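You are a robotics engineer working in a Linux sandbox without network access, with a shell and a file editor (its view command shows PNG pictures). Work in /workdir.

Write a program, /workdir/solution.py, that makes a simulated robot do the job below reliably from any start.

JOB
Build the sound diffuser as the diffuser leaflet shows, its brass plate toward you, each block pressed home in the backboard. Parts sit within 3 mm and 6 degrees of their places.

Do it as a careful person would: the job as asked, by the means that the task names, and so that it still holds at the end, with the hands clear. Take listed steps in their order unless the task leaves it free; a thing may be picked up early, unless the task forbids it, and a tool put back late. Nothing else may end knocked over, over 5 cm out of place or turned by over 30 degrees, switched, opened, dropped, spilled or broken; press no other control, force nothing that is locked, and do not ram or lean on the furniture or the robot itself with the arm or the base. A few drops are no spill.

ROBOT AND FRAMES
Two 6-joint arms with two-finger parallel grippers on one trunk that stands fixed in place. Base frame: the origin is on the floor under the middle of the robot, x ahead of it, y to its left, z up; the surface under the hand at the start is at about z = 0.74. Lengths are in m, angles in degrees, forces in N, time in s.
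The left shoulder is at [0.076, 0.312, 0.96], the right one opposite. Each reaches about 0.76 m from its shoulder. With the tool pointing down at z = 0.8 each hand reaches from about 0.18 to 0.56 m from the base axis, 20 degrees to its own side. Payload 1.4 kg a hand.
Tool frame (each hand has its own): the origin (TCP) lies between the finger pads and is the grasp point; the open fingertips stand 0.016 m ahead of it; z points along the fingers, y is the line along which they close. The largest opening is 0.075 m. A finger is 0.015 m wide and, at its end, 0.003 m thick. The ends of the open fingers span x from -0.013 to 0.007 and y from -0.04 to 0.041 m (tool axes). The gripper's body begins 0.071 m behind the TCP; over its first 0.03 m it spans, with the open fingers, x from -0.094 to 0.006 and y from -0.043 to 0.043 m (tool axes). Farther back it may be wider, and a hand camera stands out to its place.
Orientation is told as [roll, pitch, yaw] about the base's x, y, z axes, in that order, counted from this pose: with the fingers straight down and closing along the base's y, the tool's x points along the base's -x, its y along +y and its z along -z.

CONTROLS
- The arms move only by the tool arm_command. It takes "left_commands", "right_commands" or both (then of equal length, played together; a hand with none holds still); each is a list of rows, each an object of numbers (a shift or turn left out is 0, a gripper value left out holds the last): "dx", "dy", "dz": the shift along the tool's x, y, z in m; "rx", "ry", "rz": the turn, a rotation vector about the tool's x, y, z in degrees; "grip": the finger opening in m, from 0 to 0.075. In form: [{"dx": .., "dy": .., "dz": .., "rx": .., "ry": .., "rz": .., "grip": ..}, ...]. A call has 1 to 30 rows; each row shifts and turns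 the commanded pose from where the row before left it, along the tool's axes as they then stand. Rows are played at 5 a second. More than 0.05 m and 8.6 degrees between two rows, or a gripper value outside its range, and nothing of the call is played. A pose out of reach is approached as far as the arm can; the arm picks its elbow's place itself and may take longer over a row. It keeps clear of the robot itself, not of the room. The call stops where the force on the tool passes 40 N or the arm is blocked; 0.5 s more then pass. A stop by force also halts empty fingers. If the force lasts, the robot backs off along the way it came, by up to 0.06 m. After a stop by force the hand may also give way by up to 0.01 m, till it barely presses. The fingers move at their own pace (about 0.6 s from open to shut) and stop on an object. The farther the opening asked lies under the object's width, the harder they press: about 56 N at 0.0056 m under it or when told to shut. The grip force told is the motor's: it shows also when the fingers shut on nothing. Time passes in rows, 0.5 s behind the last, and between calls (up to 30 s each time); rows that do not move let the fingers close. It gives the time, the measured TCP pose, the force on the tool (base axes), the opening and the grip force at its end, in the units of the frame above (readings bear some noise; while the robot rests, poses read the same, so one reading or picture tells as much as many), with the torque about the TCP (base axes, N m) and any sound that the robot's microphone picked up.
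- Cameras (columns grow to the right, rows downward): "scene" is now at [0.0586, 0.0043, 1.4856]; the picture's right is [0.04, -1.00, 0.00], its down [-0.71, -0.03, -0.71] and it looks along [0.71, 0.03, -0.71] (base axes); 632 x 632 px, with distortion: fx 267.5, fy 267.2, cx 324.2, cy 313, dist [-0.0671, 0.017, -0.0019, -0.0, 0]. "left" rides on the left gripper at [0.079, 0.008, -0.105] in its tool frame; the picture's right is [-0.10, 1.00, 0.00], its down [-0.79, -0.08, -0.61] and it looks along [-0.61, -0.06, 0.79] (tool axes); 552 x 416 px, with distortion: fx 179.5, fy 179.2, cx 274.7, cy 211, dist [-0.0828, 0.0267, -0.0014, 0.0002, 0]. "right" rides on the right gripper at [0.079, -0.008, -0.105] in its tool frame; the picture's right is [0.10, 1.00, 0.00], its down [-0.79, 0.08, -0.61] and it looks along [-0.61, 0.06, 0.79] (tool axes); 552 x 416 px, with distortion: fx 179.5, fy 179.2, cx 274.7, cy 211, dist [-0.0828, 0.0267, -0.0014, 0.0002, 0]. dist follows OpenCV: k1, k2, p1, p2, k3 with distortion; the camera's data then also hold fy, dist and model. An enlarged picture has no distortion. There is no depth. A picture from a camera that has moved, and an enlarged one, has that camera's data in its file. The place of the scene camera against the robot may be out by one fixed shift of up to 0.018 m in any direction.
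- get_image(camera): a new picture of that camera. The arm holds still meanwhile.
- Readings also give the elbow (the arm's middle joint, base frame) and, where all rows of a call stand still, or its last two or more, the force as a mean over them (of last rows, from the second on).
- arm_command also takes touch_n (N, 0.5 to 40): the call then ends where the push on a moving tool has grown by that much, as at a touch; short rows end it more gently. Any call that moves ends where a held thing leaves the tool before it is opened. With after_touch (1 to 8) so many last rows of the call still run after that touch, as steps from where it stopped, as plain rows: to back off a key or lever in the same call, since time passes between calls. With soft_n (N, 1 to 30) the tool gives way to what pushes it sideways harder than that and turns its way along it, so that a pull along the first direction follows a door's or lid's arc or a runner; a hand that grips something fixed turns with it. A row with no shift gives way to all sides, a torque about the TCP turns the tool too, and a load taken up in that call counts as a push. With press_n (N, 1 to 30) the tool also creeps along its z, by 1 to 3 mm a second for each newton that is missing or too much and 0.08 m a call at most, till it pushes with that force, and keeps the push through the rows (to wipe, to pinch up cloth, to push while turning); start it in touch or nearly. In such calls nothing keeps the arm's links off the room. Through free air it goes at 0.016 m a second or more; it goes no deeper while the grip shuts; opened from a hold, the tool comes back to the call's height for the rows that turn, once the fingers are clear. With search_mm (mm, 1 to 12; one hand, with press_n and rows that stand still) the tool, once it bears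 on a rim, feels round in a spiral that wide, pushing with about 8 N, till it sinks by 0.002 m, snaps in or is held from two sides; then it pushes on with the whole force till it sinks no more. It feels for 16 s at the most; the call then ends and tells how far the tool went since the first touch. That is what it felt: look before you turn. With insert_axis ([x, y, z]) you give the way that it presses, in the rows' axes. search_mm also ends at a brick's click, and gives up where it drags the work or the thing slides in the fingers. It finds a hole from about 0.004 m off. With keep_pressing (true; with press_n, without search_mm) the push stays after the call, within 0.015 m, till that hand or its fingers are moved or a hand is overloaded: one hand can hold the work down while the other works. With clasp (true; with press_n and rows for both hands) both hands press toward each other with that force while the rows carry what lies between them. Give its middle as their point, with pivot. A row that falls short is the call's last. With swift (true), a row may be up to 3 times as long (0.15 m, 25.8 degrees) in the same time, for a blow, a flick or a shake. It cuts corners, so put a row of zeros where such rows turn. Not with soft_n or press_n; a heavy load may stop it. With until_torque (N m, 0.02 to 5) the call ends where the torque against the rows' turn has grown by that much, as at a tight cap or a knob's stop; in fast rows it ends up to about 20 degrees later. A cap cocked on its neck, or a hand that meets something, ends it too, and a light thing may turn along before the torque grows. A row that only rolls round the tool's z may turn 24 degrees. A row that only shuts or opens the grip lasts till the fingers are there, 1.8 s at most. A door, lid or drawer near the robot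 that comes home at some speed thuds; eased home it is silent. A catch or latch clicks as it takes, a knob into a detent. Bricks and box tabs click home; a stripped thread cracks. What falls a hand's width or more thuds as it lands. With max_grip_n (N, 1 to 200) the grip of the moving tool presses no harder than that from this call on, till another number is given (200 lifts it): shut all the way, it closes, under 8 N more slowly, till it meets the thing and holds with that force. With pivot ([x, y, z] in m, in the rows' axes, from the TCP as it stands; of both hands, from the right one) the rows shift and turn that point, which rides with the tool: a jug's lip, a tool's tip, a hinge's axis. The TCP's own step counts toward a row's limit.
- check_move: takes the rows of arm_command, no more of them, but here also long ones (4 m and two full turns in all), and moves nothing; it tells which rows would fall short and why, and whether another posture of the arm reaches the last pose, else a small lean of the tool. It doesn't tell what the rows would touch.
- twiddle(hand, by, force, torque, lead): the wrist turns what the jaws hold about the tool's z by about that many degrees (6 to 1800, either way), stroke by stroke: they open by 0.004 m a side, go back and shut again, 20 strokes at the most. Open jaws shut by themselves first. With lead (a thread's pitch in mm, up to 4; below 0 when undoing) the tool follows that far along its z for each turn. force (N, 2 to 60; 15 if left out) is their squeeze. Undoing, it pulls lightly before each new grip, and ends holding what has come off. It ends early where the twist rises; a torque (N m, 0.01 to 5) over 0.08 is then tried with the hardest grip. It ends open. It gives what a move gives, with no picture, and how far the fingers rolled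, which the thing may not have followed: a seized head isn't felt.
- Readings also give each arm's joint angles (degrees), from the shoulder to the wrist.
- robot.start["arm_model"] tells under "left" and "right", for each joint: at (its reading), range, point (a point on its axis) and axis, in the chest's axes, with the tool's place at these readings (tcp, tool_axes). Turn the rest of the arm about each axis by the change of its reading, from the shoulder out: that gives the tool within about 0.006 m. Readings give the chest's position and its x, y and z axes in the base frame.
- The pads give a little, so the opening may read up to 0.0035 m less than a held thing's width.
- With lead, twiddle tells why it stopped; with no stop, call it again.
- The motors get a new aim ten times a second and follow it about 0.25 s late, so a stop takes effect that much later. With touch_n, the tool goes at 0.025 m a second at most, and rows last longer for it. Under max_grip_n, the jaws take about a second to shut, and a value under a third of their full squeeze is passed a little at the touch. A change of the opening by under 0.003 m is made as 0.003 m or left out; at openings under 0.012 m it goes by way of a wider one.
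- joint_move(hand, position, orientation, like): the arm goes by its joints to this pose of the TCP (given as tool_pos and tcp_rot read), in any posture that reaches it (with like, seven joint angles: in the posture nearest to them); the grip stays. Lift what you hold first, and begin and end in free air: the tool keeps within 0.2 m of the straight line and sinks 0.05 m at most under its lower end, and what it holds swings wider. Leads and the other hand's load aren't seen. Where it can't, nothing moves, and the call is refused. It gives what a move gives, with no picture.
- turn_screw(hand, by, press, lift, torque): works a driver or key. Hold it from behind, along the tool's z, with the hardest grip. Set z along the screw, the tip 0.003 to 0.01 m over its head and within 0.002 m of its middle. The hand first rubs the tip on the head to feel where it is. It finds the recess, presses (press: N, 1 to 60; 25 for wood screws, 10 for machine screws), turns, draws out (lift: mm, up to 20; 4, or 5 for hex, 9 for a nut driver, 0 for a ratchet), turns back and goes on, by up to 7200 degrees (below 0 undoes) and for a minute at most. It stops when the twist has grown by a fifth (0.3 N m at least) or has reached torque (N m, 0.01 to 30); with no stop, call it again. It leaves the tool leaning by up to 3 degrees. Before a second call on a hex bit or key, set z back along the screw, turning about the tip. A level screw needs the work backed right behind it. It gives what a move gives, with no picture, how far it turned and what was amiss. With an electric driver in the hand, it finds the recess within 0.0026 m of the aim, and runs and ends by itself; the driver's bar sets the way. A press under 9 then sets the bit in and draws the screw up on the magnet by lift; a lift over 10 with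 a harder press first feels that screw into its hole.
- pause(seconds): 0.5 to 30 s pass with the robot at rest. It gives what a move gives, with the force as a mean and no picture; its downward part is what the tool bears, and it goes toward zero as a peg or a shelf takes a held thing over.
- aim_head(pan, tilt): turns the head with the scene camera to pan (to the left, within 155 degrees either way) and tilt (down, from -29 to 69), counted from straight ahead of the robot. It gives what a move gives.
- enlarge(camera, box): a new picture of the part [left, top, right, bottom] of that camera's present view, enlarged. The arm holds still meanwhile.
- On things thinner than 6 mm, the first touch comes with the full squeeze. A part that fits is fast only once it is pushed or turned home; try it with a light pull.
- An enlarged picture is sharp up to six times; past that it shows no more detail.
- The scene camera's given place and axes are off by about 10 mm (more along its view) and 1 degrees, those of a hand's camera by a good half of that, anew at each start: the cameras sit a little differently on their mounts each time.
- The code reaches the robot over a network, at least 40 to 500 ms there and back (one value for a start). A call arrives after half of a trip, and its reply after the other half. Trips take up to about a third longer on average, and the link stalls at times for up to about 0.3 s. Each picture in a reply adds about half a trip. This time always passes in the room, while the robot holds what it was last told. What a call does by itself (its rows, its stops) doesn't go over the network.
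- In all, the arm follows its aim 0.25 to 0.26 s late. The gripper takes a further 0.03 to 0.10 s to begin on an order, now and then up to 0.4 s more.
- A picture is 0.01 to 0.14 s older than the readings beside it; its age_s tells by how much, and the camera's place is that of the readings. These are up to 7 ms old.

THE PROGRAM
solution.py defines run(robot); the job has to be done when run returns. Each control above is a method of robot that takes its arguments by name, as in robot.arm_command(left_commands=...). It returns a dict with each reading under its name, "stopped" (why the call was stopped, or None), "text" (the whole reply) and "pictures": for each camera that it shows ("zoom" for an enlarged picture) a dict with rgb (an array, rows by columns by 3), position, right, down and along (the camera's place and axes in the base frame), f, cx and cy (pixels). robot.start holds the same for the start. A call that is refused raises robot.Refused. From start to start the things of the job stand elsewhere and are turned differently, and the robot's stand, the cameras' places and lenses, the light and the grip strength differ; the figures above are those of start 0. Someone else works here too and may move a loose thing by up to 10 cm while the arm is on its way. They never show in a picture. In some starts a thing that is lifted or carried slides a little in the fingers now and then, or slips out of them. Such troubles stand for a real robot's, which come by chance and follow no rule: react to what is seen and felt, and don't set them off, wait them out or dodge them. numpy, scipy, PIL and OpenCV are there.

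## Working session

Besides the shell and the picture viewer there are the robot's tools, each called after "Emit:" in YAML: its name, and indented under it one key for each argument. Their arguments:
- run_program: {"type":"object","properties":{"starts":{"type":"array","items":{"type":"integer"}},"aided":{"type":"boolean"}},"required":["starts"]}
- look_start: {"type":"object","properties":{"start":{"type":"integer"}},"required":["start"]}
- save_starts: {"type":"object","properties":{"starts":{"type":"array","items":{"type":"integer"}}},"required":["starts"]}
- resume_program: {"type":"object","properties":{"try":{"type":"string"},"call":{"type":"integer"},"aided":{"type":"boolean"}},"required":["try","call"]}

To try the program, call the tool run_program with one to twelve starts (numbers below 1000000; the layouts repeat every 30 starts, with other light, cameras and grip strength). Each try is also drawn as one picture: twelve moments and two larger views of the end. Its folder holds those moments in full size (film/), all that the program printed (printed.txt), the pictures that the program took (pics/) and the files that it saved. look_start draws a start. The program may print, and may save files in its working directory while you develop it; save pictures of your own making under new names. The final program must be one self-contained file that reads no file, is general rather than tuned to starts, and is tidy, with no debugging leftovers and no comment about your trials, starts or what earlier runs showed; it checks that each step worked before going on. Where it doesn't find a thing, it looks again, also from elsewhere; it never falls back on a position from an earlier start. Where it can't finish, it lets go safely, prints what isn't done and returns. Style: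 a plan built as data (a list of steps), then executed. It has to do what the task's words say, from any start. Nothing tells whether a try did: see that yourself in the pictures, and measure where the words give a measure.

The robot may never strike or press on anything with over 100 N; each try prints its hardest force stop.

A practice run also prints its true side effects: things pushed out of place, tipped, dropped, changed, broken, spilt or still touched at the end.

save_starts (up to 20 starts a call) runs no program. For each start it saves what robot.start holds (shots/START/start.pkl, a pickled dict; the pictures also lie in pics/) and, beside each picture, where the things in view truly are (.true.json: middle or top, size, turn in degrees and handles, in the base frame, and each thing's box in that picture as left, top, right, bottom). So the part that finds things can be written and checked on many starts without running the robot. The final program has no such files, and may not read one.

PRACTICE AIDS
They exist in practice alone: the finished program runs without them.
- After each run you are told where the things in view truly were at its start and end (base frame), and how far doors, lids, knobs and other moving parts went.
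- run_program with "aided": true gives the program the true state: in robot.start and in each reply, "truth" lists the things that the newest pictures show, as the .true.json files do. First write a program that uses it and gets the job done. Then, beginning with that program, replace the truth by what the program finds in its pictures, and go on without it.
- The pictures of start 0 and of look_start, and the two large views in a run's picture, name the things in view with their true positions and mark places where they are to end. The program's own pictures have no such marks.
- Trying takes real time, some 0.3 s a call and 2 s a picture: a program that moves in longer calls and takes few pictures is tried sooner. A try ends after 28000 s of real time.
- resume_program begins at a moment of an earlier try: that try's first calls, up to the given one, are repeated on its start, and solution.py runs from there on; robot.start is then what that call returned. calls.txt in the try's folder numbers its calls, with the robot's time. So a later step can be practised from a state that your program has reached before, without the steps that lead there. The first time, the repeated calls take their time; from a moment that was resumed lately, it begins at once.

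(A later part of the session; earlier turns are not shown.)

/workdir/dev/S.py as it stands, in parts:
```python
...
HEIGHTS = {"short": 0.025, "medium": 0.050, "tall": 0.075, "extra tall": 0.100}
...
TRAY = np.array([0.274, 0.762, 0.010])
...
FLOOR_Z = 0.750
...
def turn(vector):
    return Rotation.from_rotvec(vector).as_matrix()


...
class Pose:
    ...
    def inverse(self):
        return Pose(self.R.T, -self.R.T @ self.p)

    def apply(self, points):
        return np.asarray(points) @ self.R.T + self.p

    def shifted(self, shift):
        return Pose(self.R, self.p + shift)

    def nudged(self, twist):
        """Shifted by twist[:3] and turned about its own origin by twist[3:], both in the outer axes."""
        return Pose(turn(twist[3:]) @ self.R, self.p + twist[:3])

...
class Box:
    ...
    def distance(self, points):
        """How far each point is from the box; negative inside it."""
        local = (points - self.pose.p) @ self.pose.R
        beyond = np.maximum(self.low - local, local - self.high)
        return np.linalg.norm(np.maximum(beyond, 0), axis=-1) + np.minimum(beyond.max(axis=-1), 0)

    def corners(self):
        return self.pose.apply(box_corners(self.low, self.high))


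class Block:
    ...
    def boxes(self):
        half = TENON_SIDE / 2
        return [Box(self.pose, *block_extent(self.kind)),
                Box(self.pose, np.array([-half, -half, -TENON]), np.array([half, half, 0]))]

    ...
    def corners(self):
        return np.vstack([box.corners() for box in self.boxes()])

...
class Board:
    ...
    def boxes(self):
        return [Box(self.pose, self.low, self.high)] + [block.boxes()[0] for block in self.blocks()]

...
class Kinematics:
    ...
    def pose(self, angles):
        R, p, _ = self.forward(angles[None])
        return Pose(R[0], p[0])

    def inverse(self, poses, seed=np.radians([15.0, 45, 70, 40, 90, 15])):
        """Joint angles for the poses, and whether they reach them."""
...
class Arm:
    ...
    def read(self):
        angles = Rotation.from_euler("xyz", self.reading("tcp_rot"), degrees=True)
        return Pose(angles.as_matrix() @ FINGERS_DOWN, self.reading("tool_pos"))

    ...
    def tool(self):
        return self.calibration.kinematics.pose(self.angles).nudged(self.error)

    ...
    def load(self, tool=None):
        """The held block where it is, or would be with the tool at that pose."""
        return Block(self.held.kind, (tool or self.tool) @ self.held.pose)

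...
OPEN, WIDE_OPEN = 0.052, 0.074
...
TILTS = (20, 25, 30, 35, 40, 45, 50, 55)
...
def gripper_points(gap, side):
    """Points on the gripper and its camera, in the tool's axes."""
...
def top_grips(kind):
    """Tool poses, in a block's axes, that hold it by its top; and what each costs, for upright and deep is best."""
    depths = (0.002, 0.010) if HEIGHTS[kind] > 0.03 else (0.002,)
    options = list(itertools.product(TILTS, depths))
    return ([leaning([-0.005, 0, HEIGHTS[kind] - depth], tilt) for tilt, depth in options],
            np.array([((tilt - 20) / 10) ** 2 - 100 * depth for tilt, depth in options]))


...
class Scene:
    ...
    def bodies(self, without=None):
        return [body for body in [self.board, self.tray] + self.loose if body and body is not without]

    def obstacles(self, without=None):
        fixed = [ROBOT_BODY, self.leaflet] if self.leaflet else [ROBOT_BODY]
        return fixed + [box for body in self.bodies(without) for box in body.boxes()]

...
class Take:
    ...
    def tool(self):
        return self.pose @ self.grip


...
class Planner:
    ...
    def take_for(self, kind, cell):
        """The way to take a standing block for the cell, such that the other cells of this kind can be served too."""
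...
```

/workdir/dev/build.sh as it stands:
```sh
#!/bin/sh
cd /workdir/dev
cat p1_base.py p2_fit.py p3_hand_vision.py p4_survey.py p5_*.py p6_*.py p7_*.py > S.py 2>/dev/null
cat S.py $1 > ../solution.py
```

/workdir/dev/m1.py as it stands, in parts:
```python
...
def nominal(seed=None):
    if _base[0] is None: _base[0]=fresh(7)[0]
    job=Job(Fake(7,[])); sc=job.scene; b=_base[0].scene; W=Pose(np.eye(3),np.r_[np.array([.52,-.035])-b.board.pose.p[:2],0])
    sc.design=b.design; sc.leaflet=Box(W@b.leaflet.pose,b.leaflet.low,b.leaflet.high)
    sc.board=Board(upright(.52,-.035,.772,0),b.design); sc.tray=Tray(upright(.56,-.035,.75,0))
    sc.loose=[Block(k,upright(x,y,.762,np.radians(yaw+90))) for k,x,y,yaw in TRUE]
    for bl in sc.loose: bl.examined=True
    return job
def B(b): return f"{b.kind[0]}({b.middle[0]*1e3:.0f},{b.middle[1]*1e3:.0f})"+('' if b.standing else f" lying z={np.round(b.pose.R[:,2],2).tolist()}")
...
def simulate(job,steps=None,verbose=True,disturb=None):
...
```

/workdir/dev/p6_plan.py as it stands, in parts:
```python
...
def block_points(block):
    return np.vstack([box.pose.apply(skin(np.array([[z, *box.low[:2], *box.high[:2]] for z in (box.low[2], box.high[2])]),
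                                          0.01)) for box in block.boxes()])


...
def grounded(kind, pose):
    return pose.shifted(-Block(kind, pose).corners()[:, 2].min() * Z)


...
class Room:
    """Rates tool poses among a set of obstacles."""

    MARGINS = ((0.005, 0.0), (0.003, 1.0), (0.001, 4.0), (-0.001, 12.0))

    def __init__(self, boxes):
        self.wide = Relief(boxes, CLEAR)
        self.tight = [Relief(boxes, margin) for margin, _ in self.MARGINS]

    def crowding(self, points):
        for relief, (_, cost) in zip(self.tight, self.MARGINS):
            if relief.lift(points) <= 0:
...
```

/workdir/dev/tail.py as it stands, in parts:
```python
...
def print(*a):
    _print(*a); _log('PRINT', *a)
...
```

```bash
cd /workdir/dev; cat > m3.py <<'E'
from m1 import *
job=nominal(); sc=job.scene; pl=job.planner
for b in sc.loose:
    if b.kind!='short': continue
    grips,gc=top_grips('short'); side=1 if b.pose.p[1]>0 else -1
    for t,g in zip(TILTS,grips):
        P=gripper_points(OPEN,side); W=(b.pose@g).apply(P); out=[]
        for o in sc.loose+[sc.board]:
            if o is b: continue
            d=np.min([box.distance(W) for box in o.boxes()],axis=0); k=d.argmin()
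            if d[k]<.008: out.append((B(o) if o is not sc.board else 'board',round(d[k]*1e3,1),np.round(P[k]*1e3).astype(int).tolist()))
        print(B(b),t,out)
E
export OMP_NUM_THREADS=1 OPENBLAS_NUM_THREADS=1; python3 m3.py; grep -h ODD ../runs/02[12]_*/log.txt | cut -c1-150 | head -40; diff <(sed -n '/^def gripper_parts/,/return/p' v021/p3_hand_vision.py) <(sed -n '/^def gripper_parts/,/return/p' p3_hand_vision.py); ls ../runs/023*
```

```text
s(450,220) 20 [('e(530,220)', np.float64(3.2), [-88, 25, -48])]
s(450,220) 25 [('e(530,220)', np.float64(6.4), [-88, 25, -48])]
s(450,220) 30 []
s(450,220) 35 []
s(450,220) 40 []
s(450,220) 45 []
s(450,220) 50 []
s(450,220) 55 []
s(450,-215) 20 [('t(450,-290)', np.float64(2.7), [-4, -51, -52])]
s(450,-215) 25 [('t(450,-290)', np.float64(2.7), [-9, -51, -52])]
s(450,-215) 30 [('t(450,-290)', np.float64(2.9), [-15, -51, -52])]
s(450,-215) 35 [('t(450,-290)', np.float64(4.0), [-21, -51, -52])]
s(450,-215) 40 [('t(450,-290)', np.float64(4.4), [-21, -51, -52])]
s(450,-215) 45 [('t(450,-290)', np.float64(5.8), [-26, -48, -48])]
s(450,-215) 50 [('t(450,-290)', np.float64(6.9), [-32, -48, -48])]
s(450,-215) 55 []
s(530,145) 20 [('e(530,220)', np.float64(2.3), [-15, 52, -73]), ('e(610,220)', np.float64(3.5), [-90, 51, -52])]
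s(530,145) 25 [('e(530,220)', np.float64(2.3), [-21, 52, -73])]
s(530,145) 30 [('e(530,220)', np.float64(2.6), [-27, 52, -68])]
s(530,145) 35 [('e(530,220)', np.float64(2.7), [-32, 52, -68])]
s(530,145) 40 [('e(530,220)', np.float64(2.9), [-38, 52, -62])]
s(530,145) 45 [('e(530,220)', np.float64(3.3), [-44, 52, -62])]
s(530,145) 50 [('e(530,220)', np.float64(3.3), [-50, 51, -57])]
s(530,145) 55 [('m(450,145)', np.float64(3.0), [8, 25, -62]), ('e(530,220)', np.float64(3.6), [-56, 51, -52])]
s(610,145) 20 [('e(610,220)', np.float64(0.2), [-9, 53, -78])]
s(610,145) 25 [('e(610,220)', np.float64(0.6), [-15, 53, -78])]
s(610,145) 30 [('e(610,220)', np.float64(0.5), [-21, 52, -73])]
s(610,145) 35 [('m(450,145)', np.float64(2.9), [95, -6, -103]), ('e(530,220)', np.float64(4.7), [8, 53, -83]), ('e(610,220)', np.float64(1.0), [-27, 52, -68])]
s(610,145) 40 [('m(450,145)', np.float64(-7.5), [100, -6, -109]), ('e(530,220)', np.float64(-0.5), [8, 53, -83]), ('e(610,220)', np.float64(0.8), [-32, 52, -68])]
s(610,145) 45 [('m(450,145)', np.float64(-12.8), [98, -6, -114]), ('e(530,220)', np.float64(-2.5), [8, 53, -83]), ('e(610,220)', np.float64(1.3), [-38, 52, -62])]
s(610,145) 50 [('m(450,145)', np.float64(-12.7), [98, -6, -114]), ('e(530,220)', np.float64(-3.2), [8, 53, -83]), ('e(610,220)', np.float64(1.3), [-44, 52, -62])]
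s(610,145) 55 [('m(450,145)', np.float64(-12.8), [82, -6, -126]), ('e(530,220)', np.float64(-3.8), [8, 53, -83]), ('e(610,220)', np.float64(1.5), [-50, 51, -57])]
[ 130  193.5] ODD medium block [0.45, 0.198, 0.781] yaw -83.0 tilt 0
[  55   91.2] ODD diffuser backboard [0.517, -0.035, 0.761] -90.0
[  75  107.6] ODD short block [0.467, -0.24, 0.768] yaw -89.0 tilt 0
[ 116  166.8] ODD diffuser backboard [0.517, -0.035, 0.761] -90.0
[  53   88.4] ODD short block [0.568, 0.143, 0.77] yaw -89.0 tilt 90
[  76  132.3] ODD short block [0.332, -0.09, 0.76] yaw -90.0 tilt 90
[  93  158.3] ODD short block [0.33, -0.09, 0.76] yaw -89.0 tilt 90
[ 104  174.4] ODD short block [0.334, -0.081, 0.76] yaw -92.0 tilt 90
[ 121  201.0] ODD short block [0.34, -0.07, 0.76] yaw -94.0 tilt 90
[ 147  242.2] ODD short block [0.322, -0.09, 0.758] yaw -94.0 tilt 0
[ 149  244.6] ODD tall block [0.533, -0.289, 0.794] yaw -97.0 tilt 4
[ 157  256.1] ODD tall block [0.67, -0.293, 0.77] yaw -95.0 tilt 90
[ 157  256.1] ODD medium block [0.557, -0.216, 0.78] yaw -94.0 tilt 49
[ 157  256.1] ODD medium block [0.614, -0.216, 0.781] yaw -94.0 tilt 1
[ 157  256.1] ODD tall block [0.58, -0.293, 0.77] yaw -90.0 tilt 90
[  54   90.8] ODD diffuser backboard [0.517, -0.034, 0.761] -90.0
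[  62  104.4] ODD short block [0.617, 0.168, 0.768] yaw -86.0 tilt 0
[ 114  204.2] ODD extra tall block [0.521, 0.219, 0.807] yaw -86.0 tilt 9
[ 114  204.2] ODD extra tall block [0.329, 0.382, 0.796] yaw -91.0 tilt 0
4,5c4,5
<     finger = np.array([[0.017, -0.009, inner, 0.007, inner + 0.005], [-0.044, -0.057, inner, 0.008, inner + 0.02],
<                        [-0.068, -0.095, inner, 0.008, inner + 0.028], [-0.083, -0.095, inner, 0.008, inner + 0.028]])
---
>     finger = np.array([[0.017, -0.010, inner, 0.007, inner + 0.005], [-0.044, -0.080, inner, 0.008, inner + 0.02],
>                        [-0.052, -0.096, inner, 0.008, inner + 0.026], [-0.083, -0.096, inner, 0.008, inner + 0.028]])
calls.txt
film
film.png
log.txt
looks.pkl
moves.pkl
pics
printed.txt
side.pkl
solution.py
```

```bash
cd /workdir/dev; cat > m4.py <<'E'
from S import *
import pickle
D=pickle.load(open('../runs/'+__import__('glob').glob('../runs/023*')[0].split('/')[-1]+'/side.pkl','rb'))
ims=[]
for d in D:
    print(d['name'],d['gap'],d['rgb'].shape)
    cam=Pose(*d['rig'])@Pose(*d['mount']); tool=Pose(*d['tool'])
    im=cv2.resize(d['rgb'],None,fx=1.2,fy=1.2); P=tool.apply(gripper_points(round(d['gap'],3),1)); l=(P-cam.p)@cam.R; px=(d['centre']+d['f']*l[:,:2]/l[:,2:])*1.2
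    im2=im.copy()
    for u,v in px: cv2.circle(im2,(int(u),int(v)),1,(255,0,0),-1)
    ims.append(np.vstack([im,im2]))
cv2.imwrite('/tmp/side.png',np.hstack(ims)[...,::-1])
E
python3 m4.py
```

```text
side 0.075 (632, 632, 3)
side 0.0399 (632, 632, 3)
```

View /tmp/side.png

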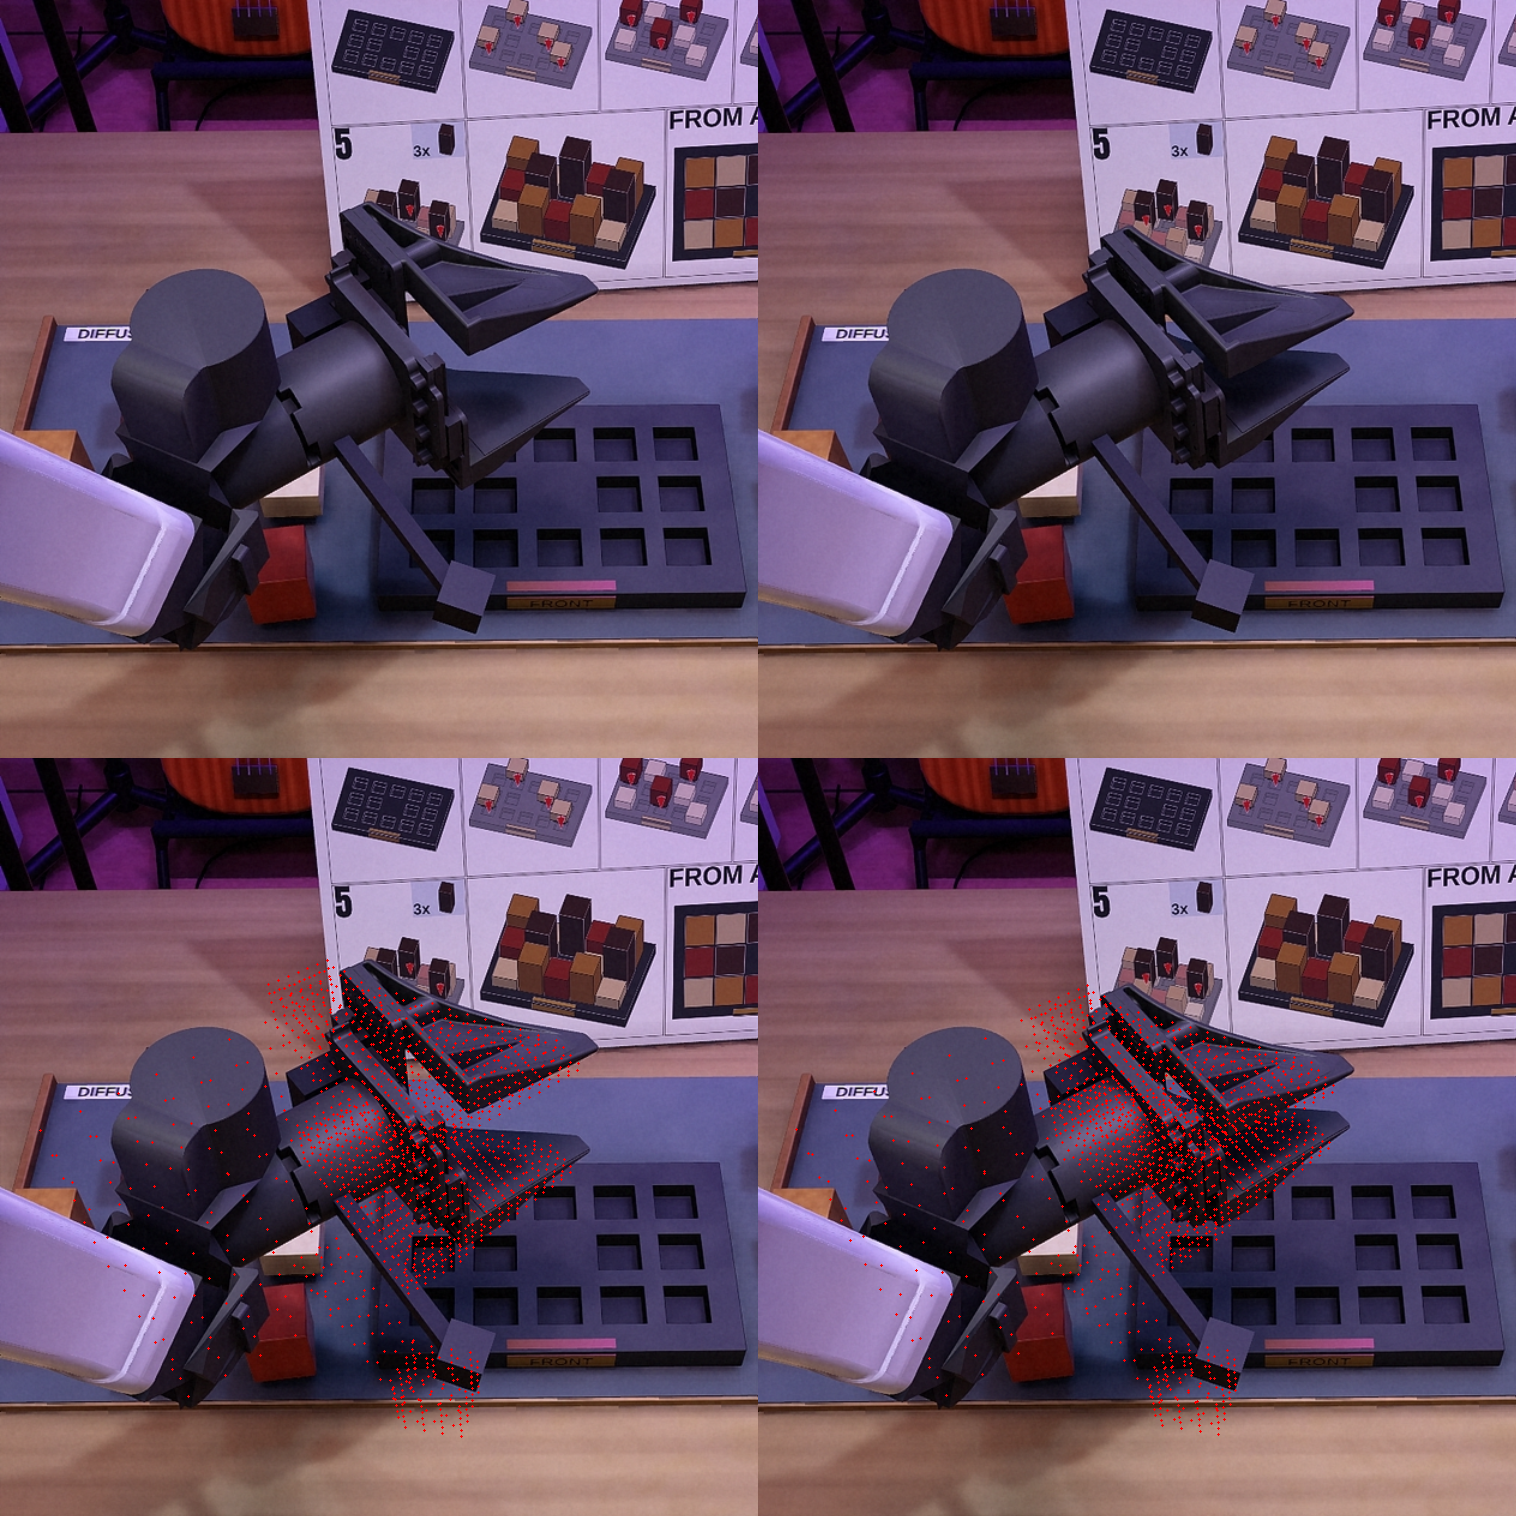

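```bash
cd /workdir/dev; python3 - <<'E'
s=open('p3_hand_vision.py').read()
s=s.replace("[-0.052, -0.096, inner, 0.008, inner + 0.026], [-0.083, -0.096, inner, 0.008, inner + 0.028]])","[-0.052, -0.096, inner, 0.008, inner + 0.023], [-0.072, -0.096, inner, 0.008, inner + 0.027]])")
open('p3_hand_vision.py','w').write(s)
s=open('p6_plan.py').read()
s=s.replace("MARGINS = ((0.005, 0.0), (0.003, 1.0), (0.001, 4.0), (-0.001, 12.0))","MARGINS = ((0.005, 0.0), (0.003, 1.0), (0.001, 3.0), (-0.001, 6.5))")
open('p6_plan.py','w').write(s)
E
./build.sh tail.py
cat > m5.py <<'E'
from m1 import *
rng=np.random.default_rng(int(sys.argv[1]))
mode=sys.argv[2]
def scatter(job):
    for b in job.scene.loose: b.pose=b.pose.nudged(np.r_[rng.normal(0,.001,2),0,0,0,np.radians(rng.normal(0,1))])
    W=Pose(turn(np.radians(rng.normal(0,.5))*Z),np.r_[rng.normal(0,.008,2),0])
    for b in job.scene.bodies()+[job.scene.leaflet]: b.pose=W@b.pose
for trial in range(int(sys.argv[3])):
    job=nominal(); sc=job.scene; scatter(job); pl=job.planner
    order=[(kind,cell) for kind in HEIGHTS for cell in sorted(sc.design) if sc.design[cell]==kind]
    if mode=='nominal':
        r=simulate(job,verbose=False); print(trial,r[:3]); print('\n'.join(r[3]),flush=True); continue
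    n=rng.integers(0,14); simulate(job,steps=n); kind,cell=order[n]; take=pl.take_for(kind,cell); b=take.block; home=b.pose
    while True:
        if mode=='moved':
            a=rng.uniform(0,2*np.pi); b.pose=home.nudged(np.r_[rng.uniform(.02,.08)*np.array([np.cos(a),np.sin(a)]),0,0,0,0])
            if np.all(np.abs(sc.tray.pose.inverse().apply(b.corners())[:,:2])<TRAY[:2]/2) and min(box.distance(block_points(b)).min() for box in sc.obstacles(b) if box.pose is not sc.tray.pose)>.008: break
        else:
            R=turn(rng.uniform(0,2*np.pi)*Z)@turn((np.pi/2 if mode=='lying' else np.pi)*Y); xy=home.p[:2]+rng.normal(0,.05,2)
            b.pose=grounded(kind,Pose(R,-R[:,2]*b.height/2)).shifted(np.r_[xy,FLOOR_Z])
            inside=np.all(np.abs(sc.tray.pose.inverse().apply(b.middle)[:2])<TRAY[:2]/2)
            if not inside: b.pose=b.pose.shifted(-.01*Z)
            if min(box.distance(block_points(b)).min() for box in sc.obstacles(b) if not inside or box.pose is not sc.tray.pose)>.001: break
    head=f'{trial} step {n} {B(b)}'
    r=simulate(job,verbose=False); print(head,r[0],'moves',r[1],f'worst {r[2]:.0f}s'); 
    if r[3]: print('\n'.join(r[3]),flush=True)
E
export OMP_NUM_THREADS=1 OPENBLAS_NUM_THREADS=1; (python3 m5.py 1 nominal 10 > /tmp/a.txt &  timeout 500 python3 m5.py 2 moved 25 > /tmp/b.txt; wait); cat /tmp/a.txt /tmp/b.txt | sed 's/0.055999999999999994/0.056/'
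```

```text
0 (True, 0, 0.3302338100000002)

1 (True, 0, 0.3337654400000005)
  0 short (0, 1) left s(614,148) yaw -6 slant 35 open 0.052 cost 9.1 0.2s
2 (True, 0, 0.3341002700000004)

3 (True, 1, 13.038952356000001)
  3 short (2, 4) left m(457,150) yaw 5 slant 15 open 0.056 cost 1.6 13.0s -> m(373,452) yaw -0 slant 15 cost 0.0 0.1s
  3 short (2, 4) left s(617,151) yaw -5 slant 40 open 0.052 cost 11.9 0.1s
4 (True, 0, 0.3315735000000011)

5 (True, 0, 0.33209907000000527)

6 (True, 0, 0.33875208999999984)

7 (True, 0, 0.34204190999999895)
  0 short (0, 1) left s(616,135) yaw -6 slant 35 open 0.052 cost 9.7 0.2s
8 (True, 0, 0.3399320999999986)
  2 short (2, 0) left s(627,130) yaw -5 slant 35 open 0.052 cost 9.0 0.1s
  11 extra tall (0, 2) left e(546,206) yaw 4 slant 50 open 0.052 cost 10.1 0.3s
9 (True, 0, 0.32848427999999785)
  1 short (1, 3) left s(616,163) yaw -5 slant 35 open 0.052 cost 10.6 0.2s
0 step 8 t(486,-303) True moves 0 worst 0s
1 step 4 m(635,-205) True moves 0 worst 0s
2 step 2 s(456,193) True moves 2 worst 7s
  2 short (2, 0) left e(525,216) yaw 5 slant 25 open 0.056 cost 1.8 6.7s -> e(360,444) yaw 0 slant 25 cost 0.2 0.1s
  2 short (2, 0) left s(456,193) yaw 86 slant 15 open 0.056 cost 4.1 4.3s -> s(357,24) yaw 30 slant 15 cost 1.0 0.1s
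3 step 6 m(592,-204) True moves 0 worst 0s
  11 extra tall (0, 2) left e(614,203) yaw 3 slant 50 open 0.052 cost 9.3 0.3s
4 step 11 e(551,275) True moves 0 worst 0s
  11 extra tall (0, 2) left e(551,275) yaw 4 slant 50 open 0.052 cost 9.6 0.3s
5 step 9 t(567,-232) True moves 0 worst 0s
6 step 12 e(634,177) True moves 0 worst 0s
7 step 1 s(457,286) True moves 0 worst 0s
8 step 6 m(567,-197) True moves 0 worst 0s
9 step 0 s(660,201) True moves 2 worst 10s
  3 short (2, 4) left e(530,216) yaw 2 slant 25 open 0.056 cost 1.9 10.4s -> e(365,444) yaw 0 slant 25 cost 0.2 0.1s
  3 short (2, 4) left e(610,219) yaw 2 slant 35 open 0.056 cost 4.3 5.7s -> e(364,324) yaw 0 slant 35 cost 1.9 0.1s
10 step 9 t(469,-342) True moves 0 worst 0s
11 step 11 e(506,190) True moves 0 worst 0s
12 step 13 e(471,-348) True moves 0 worst 0s
13 step 5 m(466,122) True moves 0 worst 0s
14 step 4 m(586,-239) True moves 0 worst 0s
15 step 7 t(477,300) True moves 0 worst 0s
16 step 9 t(467,-241) True moves 0 worst 0s
17 step 7 t(480,266) True moves 0 worst 0s
18 step 11 e(533,242) True moves 0 worst 0s
19 step 6 m(535,-246) True moves 1 worst 6s
  6 medium (2, 2) right t(536,-302) yaw -6 slant 25 open 0.056 cost 2.9 5.6s -> t(367,-465) yaw 0 slant 25 cost 0.3 0.1s
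20 step 9 t(446,-340) True moves 0 worst 0s
21 step 12 e(569,278) True moves 0 worst 0s
22 step 0 s(616,126) True moves 0 worst 0s
23 step 13 e(491,-349) True moves 0 worst 0s
24 step 0 s(549,178) True moves 1 worst 9s
  3 short (2, 4) left e(526,227) yaw 3 slant 25 open 0.056 cost 1.8 8.6s -> e(358,452) yaw 0 slant 25 cost 0.1 0.1s
```

```bash
cd /workdir/dev; sed -i 's/MARGINS = ((0.005, 0.0), (0.003, 1.0), (0.001, 3.0), (-0.001, 6.5))/MARGINS = ((0.005, 0.0), (0.003, 1.0), (0.001, 2.5), (-0.001, 5.0), (-0.002, 7.0))/' p6_plan.py; ./build.sh tail.py
export OMP_NUM_THREADS=1 OPENBLAS_NUM_THREADS=1; (timeout 560 python3 m5.py 3 lying 20 > /tmp/a.txt &  timeout 560 python3 m5.py 4 upside 10 > /tmp/b.txt; wait); cat /tmp/a.txt /tmp/b.txt | sed 's/0.055999999999999994/0.056/' | grep -v "extra tall (0, 2) left e.*0.052" | cut -c1-200
```

```text
0 step 4 m(635,-206) lying z=[0.8, 0.6, 0.0] True moves 3 worst 6s
  4 medium (0, 3) right t(519,-292) yaw -7 slant 15 open 0.056 cost 1.7 6.3s -> t(353,-456) yaw 0 slant 15 cost 0.1 0.1s
  4 medium (0, 3) right m(635,-206) lying z=[0.8, 0.6, 0.0] yaw 37 slant 35 open 0.056 cost 12.0 1.2s -> m(354,-96) lying z=[1.0, 0.0, 0.0] yaw -0 slant 35 cost 0.8 0.1s
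  4 medium (0, 3) right m(354,-96) lying z=[1.0, 0.0, 0.0] yaw -0 slant 15- open 0.056 cost 15.8 1.2s -> m(354,-96) yaw 30 slant 62 cost 8.0 0.1s
1 step 12 e(527,224) lying z=[0.32, 0.95, 0.0] True moves 1 worst 2s
  12 extra tall (1, 1) left e(527,224) lying z=[0.32, 0.95, 0.0] yaw 71 slant 35- open 0.056 cost 10.9 1.6s -> e(365,29) yaw 30 slant 55 cost 4.1 0.1s
2 step 6 m(539,-209) lying z=[0.7, 0.71, 0.0] True moves 2 worst 1s
  6 medium (2, 2) right m(539,-209) lying z=[0.7, 0.71, 0.0] yaw 45 slant 15 open 0.056 cost 10.4 1.3s -> m(355,-33) lying z=[1.0, 0.0, 0.0] yaw -0 slant 15 cost 0.3 0.1s
  6 medium (2, 2) right m(355,-33) lying z=[1.0, 0.0, 0.0] yaw -0 slant 15- open 0.056 cost 9.5 1.3s -> m(355,-33) yaw -30 slant 62 cost 7.8 0.1s
3 step 3 s(448,-184) lying z=[-0.99, 0.12, 0.0] False moves 0 worst 0s
  3 short (2, 4) NO TAKE 0.3s
4 step 3 s(481,-219) lying z=[0.88, -0.47, 0.0] True moves 2 worst 1s
  3 short (2, 4) right s(481,-219) lying z=[0.88, -0.47, 0.0] yaw -28 slant 45 open 0.056 cost 14.3 0.7s -> s(366,-98) lying z=[1.0, 0.0, 0.0] yaw 0 slant 45 cost 1.4 0.1s
  3 short (2, 4) right s(366,-98) lying z=[1.0, 0.0, 0.0] yaw -0 slant 15- open 0.056 cost 8.0 0.7s -> s(366,-98) yaw -0 slant 56 cost 6.5 0.1s
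5 step 9 t(582,-356) lying z=[-0.9, 0.44, 0.0] True moves 3 worst 8s
  9 tall (2, 1) right t(533,-272) yaw -7 slant 25 open 0.056 cost 1.8 7.6s -> t(370,-441) yaw 0 slant 25 cost 0.2 0.1s
  9 tall (2, 1) right e(516,-347) yaw 8 slant 25 open 0.056 cost 3.3 5.0s -> e(368,-321) yaw 0 slant 25 cost 1.7 0.1s
  9 tall (2, 1) right t(582,-356) lying z=[-0.9, 0.44, 0.0] yaw -26 slant 45 open 0.056 cost 7.1 2.3s -> t(364,-81) yaw -60 slant 45- cost 4.4 0.1s
6 step 11 e(559,342) lying z=[0.97, -0.26, 0.0] False moves 1 worst 1s
  11 extra tall (0, 2) left e(559,342) lying z=[0.97, -0.26, 0.0] yaw -15 slant 15 open 0.056 cost 11.1 1.3s -> e(364,-29) lying z=[1.0, 0.0, 0.0] yaw -0 slant 11 cost 0.8 0.1s
  13 extra tall (1, 4) NO TAKE 1.1s
7 step 13 e(508,-291) lying z=[0.99, -0.16, 0.0] True moves 2 worst 2s
  13 extra tall (1, 4) right e(508,-291) lying z=[0.99, -0.16, 0.0] yaw -9 slant 25 open 0.056 cost 10.2 1.6s -> e(366,-155) lying z=[1.0, 0.0, 0.0] yaw -0 slant 25 cost 0.6 0.1s
  13 extra tall (1, 4) right e(366,-155) lying z=[1.0, 0.0, 0.0] yaw -0 slant 25- open 0.056 cost 10.2 1.3s -> e(365,-95) yaw -0 slant 57 cost 6.8 0.1s
8 step 13 e(501,-318) lying z=[0.67, 0.74, 0.0] True moves 2 worst 2s
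  13 extra tall (1, 4) right e(501,-318) lying z=[0.67, 0.74, 0.0] yaw 48 slant 15 open 0.056 cost 11.5 1.6s -> e(356,-220) lying z=[1.0, 0.0, 0.0] yaw 0 slant 15 cost 1.5 0.1s
  13 extra tall (1, 4) right e(356,-220) lying z=[1.0, 0.0, 0.0] yaw -0 slant 25- open 0.056 cost 7.8 1.5s -> e(356,-100) yaw 30 slant 61 cost 5.8 0.1s
9 step 0 s(697,162) lying z=[-0.82, 0.58, 0.0] True moves 3 worst 6s
  0 short (0, 1) left e(537,231) yaw 5 slant 25 open 0.056 cost 2.0 6.0s -> e(369,458) yaw -0 slant 25 cost 0.2 0.1s
  0 short (0, 1) left e(617,233) yaw 2 slant 35 open 0.056 cost 4.3 3.2s -> e(370,338) yaw -0 slant 35 cost 1.7 0.1s
  0 short (0, 1) left s(697,162) lying z=[-0.82, 0.58, 0.0] yaw -35 slant 55 open 0.056 cost 9.5 1.0s -> s(372,-22) yaw 60 slant 26- cost 4.3 0.1s
10 step 9 t(613,-228) lying z=[0.34, -0.94, 0.0] False moves 1 worst 1s
  9 tall (2, 1) right t(613,-228) lying z=[0.34, -0.94, 0.0] yaw -50 slant 35 open 0.074 cost 23.7 1.2s -> t(363,26) lying z=[1.0, 0.0, 0.0] yaw 0 slant 35 cost 1.0 0.1s
  10 tall (2, 3) NO TAKE 1.1s
11 step 9 t(642,-340) lying z=[-0.85, 0.53, 0.0] True moves 1 worst 2s
  9 tall (2, 1) right t(642,-340) lying z=[-0.85, 0.53, 0.0] yaw -32 slant 35 open 0.056 cost 13.8 1.9s -> t(357,-102) yaw -60 slant 50- cost 5.4 0.1s
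12 step 13 e(464,-375) lying z=[0.94, -0.34, 0.0] True moves 2 worst 1s
  13 extra tall (1, 4) right e(464,-375) lying z=[0.94, -0.34, 0.0] yaw -20 slant 5 open 0.056 cost 10.5 1.5s -> e(352,-163) lying z=[1.0, 0.0, 0.0] yaw -0 slant 5 cost 0.5 0.1s
  13 extra tall (1, 4) right e(352,-163) lying z=[1.0, 0.0, 0.0] yaw -0 slant 25- open 0.056 cost 10.5 1.2s -> e(352,-103) yaw 30 slant 57 cost 7.1 0.1s
13 step 7 t(507,295) lying z=[0.68, 0.74, 0.0] False moves 1 worst 2s
  7 tall (0, 0) left t(507,295) lying z=[0.68, 0.74, 0.0] yaw 47 slant 5 open 0.056 cost 11.1 1.5s -> t(369,7) lying z=[1.0, 0.0, 0.0] yaw 0 slant 5 cost 0.6 0.1s
  10 tall (2, 3) NO TAKE 1.1s
14 step 7 t(495,293) lying z=[0.28, -0.96, 0.0] False moves 1 worst 2s
  7 tall (0, 0) left t(495,293) lying z=[0.28, -0.96, 0.0] yaw -74 slant 25 open 0.056 cost 12.2 1.7s -> t(375,16) lying z=[1.0, 0.0, 0.0] yaw 0 slant 25 cost 1.2 0.1s
  10 tall (2, 3) NO TAKE 1.1s
15 step 0 s(531,123) lying z=[0.93, 0.37, 0.0] True moves 2 worst 1s
  0 short (0, 1) left s(531,123) lying z=[0.93, 0.37, 0.0] yaw 22 slant 25 open 0.056 cost 11.1 0.5s -> s(350,25) lying z=[1.0, 0.0, 0.0] yaw -0 slant 25 cost 0.4 0.1s
  0 short (0, 1) left s(350,25) lying z=[1.0, 0.0, 0.0] yaw -0 slant 15- open 0.056 cost 8.4 0.6s -> s(350,25) yaw 30 slant 56 cost 6.8 0.1s
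16 step 2 s(397,179) lying z=[0.58, -0.81, 0.0] True moves 2 worst 1s
  2 short (2, 0) left s(397,179) lying z=[0.58, -0.81, 0.0] yaw -54 slant 35 open 0.056 cost 12.6 0.7s -> s(375,30) lying z=[1.0, 0.0, 0.0] yaw -0 slant 35 cost 1.1 0.1s
  2 short (2, 0) left s(375,30) lying z=[1.0, 0.0, 0.0] yaw -0 slant 15- open 0.056 cost 9.1 0.7s -> s(375,30) yaw -0 slant 56 cost 6.5 0.1s
17 step 9 t(390,-347) lying z=[0.17, 0.99, 0.0] True moves 1 worst 2s
  9 tall (2, 1) right t(390,-347) lying z=[0.17, 0.99, 0.0] yaw -100 slant 45- open 0.056 cost 10.6 1.7s -> t(364,-79) yaw -90 slant 40 cost 5.4 0.1s
18 step 2 s(429,211) lying z=[-0.91, 0.41, 0.0] True moves 1 worst 1s
  2 short (2, 0) left s(429,211) lying z=[-0.91, 0.41, 0.0] yaw -24 slant 55 open 0.056 cost 6.9 0.8s -> s(355,147) yaw 0 slant 26- cost 3.1 0.1s
19 step 8 t(339,-245) lying z=[0.34, 0.94, 0.0] True moves 1 worst 2s
  8 tall (0, 4) right t(339,-245) lying z=[0.34, 0.94, 0.0] yaw 70 slant 35- open 0.056 cost 7.5 1.5s -> t(366,-115) yaw 30 slant 50 cost 4.0 0.1s
0 step 11 e(520,312) lying z=[0.0, -0.0, -1.0] True moves 2 worst 3s
  11 extra tall (0, 2) left e(520,312) lying z=[0.0, -0.0, -1.0] yaw -42 slant 55 open 0.056 cost 17.7 3.4s -> e(359,196) lying z=[-1.0, 0.0, 0.0] yaw -0 slant 31- cost 5.2 0.1s
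  11 extra tall (0, 2) left e(359,196) lying z=[-1.0, 0.0, 0.0] yaw -0 slant 45 open 0.056 cost 8.1 2.0s -> e(358,16) yaw 60 slant 45- cost 4.2 0.1s
1 step 13 e(516,-368) lying z=[0.0, -0.0, -1.0] True moves 2 worst 3s
  13 extra tall (1, 4) right e(516,-368) lying z=[0.0, -0.0, -1.0] yaw -23 slant 55 open 0.056 cost 16.3 2.9s -> e(360,-284) lying z=[-1.0, 0.0, 0.0] yaw 0 slant 31- cost 4.0 0.1s
  13 extra tall (1, 4) right e(360,-284) lying z=[-1.0, 0.0, 0.0] yaw -0 slant 35 open 0.056 cost 7.3 1.8s -> e(361,-164) yaw -60 slant 55- cost 5.1 0.1s
2 step 4 m(604,-193) lying z=[-0.0, 0.0, -1.0] True moves 6 worst 13s
  4 medium (0, 3) right m(524,-199) yaw 0 slant 15 open 0.056 cost 1.7 13.4s -> m(359,-441) yaw -0 slant 15 cost 0.1 0.1s
  4 medium (0, 3) right t(524,-277) yaw -7 slant 15 open 0.056 cost 3.2 11.1s -> t(358,-321) yaw 0 slant 15 cost 1.6 0.1s
  4 medium (0, 3) right e(505,-349) yaw 10 slant 25 open 0.056 cost 4.7 9.7s -> e(357,-201) yaw 0 slant 25 cost 3.1 0.1s
  4 medium (0, 3) right t(604,-273) yaw -1 slant 35 open 0.056 cost 7.0 5.9s -> t(355,-81) yaw -30 slant 35 cost 5.1 0.1s
  5 medium (1, 0) right m(604,-193) lying z=[-0.0, 0.0, -1.0] yaw 51 slant 55 open 0.056 cost 22.0 3.3s -> m(359,-441) lying z=[-1.0, 0.0, 0.0] yaw -0 slant 28- cost 8.4 0.1s
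  5 medium (1, 0) right m(359,-441) lying z=[-1.0, 0.0, 0.0] yaw -0 slant 55 open 0.056 cost 11.3 4.1s -> m(353,99) yaw -60 slant 28- cost 6.1 0.1s
3 step 11 e(602,190) lying z=[0.0, -0.0, -1.0] True moves 3 worst 6s
  11 extra tall (0, 2) left e(534,208) yaw 1 slant 25 open 0.056 cost 2.1 5.9s -> e(366,434) yaw 0 slant 25 cost 0.3 0.1s
  11 extra tall (0, 2) left e(602,190) lying z=[0.0, -0.0, -1.0] yaw -40 slant 55 open 0.056 cost 17.6 2.9s -> e(365,194) lying z=[-1.0, 0.0, 0.0] yaw 0 slant 31- cost 5.2 0.1s
  11 extra tall (0, 2) left e(365,194) lying z=[-1.0, 0.0, 0.0] yaw -0 slant 45 open 0.056 cost 7.1 1.9s -> e(365,14) yaw 60 slant 45- cost 4.2 0.1s
4 step 1 s(441,276) lying z=[0.0, 0.0, -1.0] True moves 2 worst 2s
  1 short (1, 3) left s(441,276) lying z=[0.0, 0.0, -1.0] yaw -29 slant 55 open 0.056 cost 19.4 1.6s -> s(357,27) lying z=[-1.0, 0.0, 0.0] yaw 0 slant 16- cost 5.3 0.1s
  1 short (1, 3) right s(357,27) lying z=[-1.0, 0.0, 0.0] yaw -0 slant 35 open 0.056 cost 9.1 1.7s -> s(359,-93) yaw -90 slant 36 cost 7.2 0.1s
5 step 11 e(568,262) lying z=[0.0, -0.0, -1.0] True moves 3 worst 5s
  11 extra tall (0, 2) left e(520,226) yaw 4 slant 25 open 0.056 cost 1.7 5.1s -> e(350,449) yaw 0 slant 25 cost 0.1 0.1s
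  11 extra tall (0, 2) left e(568,262) lying z=[0.0, -0.0, -1.0] yaw -16 slant 55 open 0.056 cost 16.5 2.8s -> e(353,149) lying z=[-1.0, 0.0, 0.0] yaw 0 slant 31- cost 4.3 0.1s
  11 extra tall (0, 2) right e(353,149) lying z=[-1.0, 0.0, 0.0] yaw -0 slant 45 open 0.056 cost 9.3 2.9s -> e(355,-91) yaw -90 slant 41 cost 6.0 0.1s
6 step 9 t(441,-207) lying z=[-0.0, 0.0, -1.0] True moves 2 worst 3s
  9 tall (2, 1) right t(441,-207) lying z=[-0.0, 0.0, -1.0] yaw -23 slant 55 open 0.056 cost 16.9 3.2s -> t(355,-219) lying z=[-1.0, 0.0, 0.0] yaw -0 slant 30- cost 4.8 0.1s
  9 tall (2, 1) right t(355,-219) lying z=[-1.0, 0.0, 0.0] yaw -0 slant 45 open 0.056 cost 9.4 2.7s -> t(356,-99) yaw -90 slant 40 cost 6.4 0.1s
7 step 7 t(480,254) lying z=[0.0, 0.0, -1.0] False moves 1 worst 3s
  7 tall (0, 0) left t(480,254) lying z=[0.0, 0.0, -1.0] yaw 90 slant 45- open 0.056 cost 16.0 2.9s -> t(377,11) lying z=[1.0, 0.0, 0.0] yaw -0 slant 45 cost 3.5 0.1s
  10 tall (2, 3) NO TAKE 1.1s
8 step 5 m(375,193) lying z=[0.0, -0.0, -1.0] True moves 2 worst 3s
  5 medium (1, 0) left m(375,193) lying z=[0.0, -0.0, -1.0] yaw -37 slant 55 open 0.056 cost 17.4 3.0s -> m(359,147) lying z=[-1.0, 0.0, 0.0] yaw -0 slant 22- cost 5.3 0.1s
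  5 medium (1, 0) left m(359,147) lying z=[-1.0, 0.0, 0.0] yaw -0 slant 45 open 0.056 cost 7.6 2.9s -> m(359,87) yaw 60 slant 38- cost 4.0 0.1s
9 step 12 e(554,272) lying z=[0.0, 0.0, -1.0] True moves 2 worst 3s
  12 extra tall (1, 1) left e(554,272) lying z=[0.0, 0.0, -1.0] yaw 33 slant 55 open 0.056 cost 17.0 3.3s -> e(362,203) lying z=[-1.0, 0.0, 0.0] yaw -0 slant 31- cost 4.6 0.1s
  12 extra tall (1, 1) left e(362,203) lying z=[-1.0, 0.0, 0.0] yaw -0 slant 45 open 0.056 cost 6.6 1.5s -> e(362,23) yaw 60 slant 45- cost 3.7 0.1s
```

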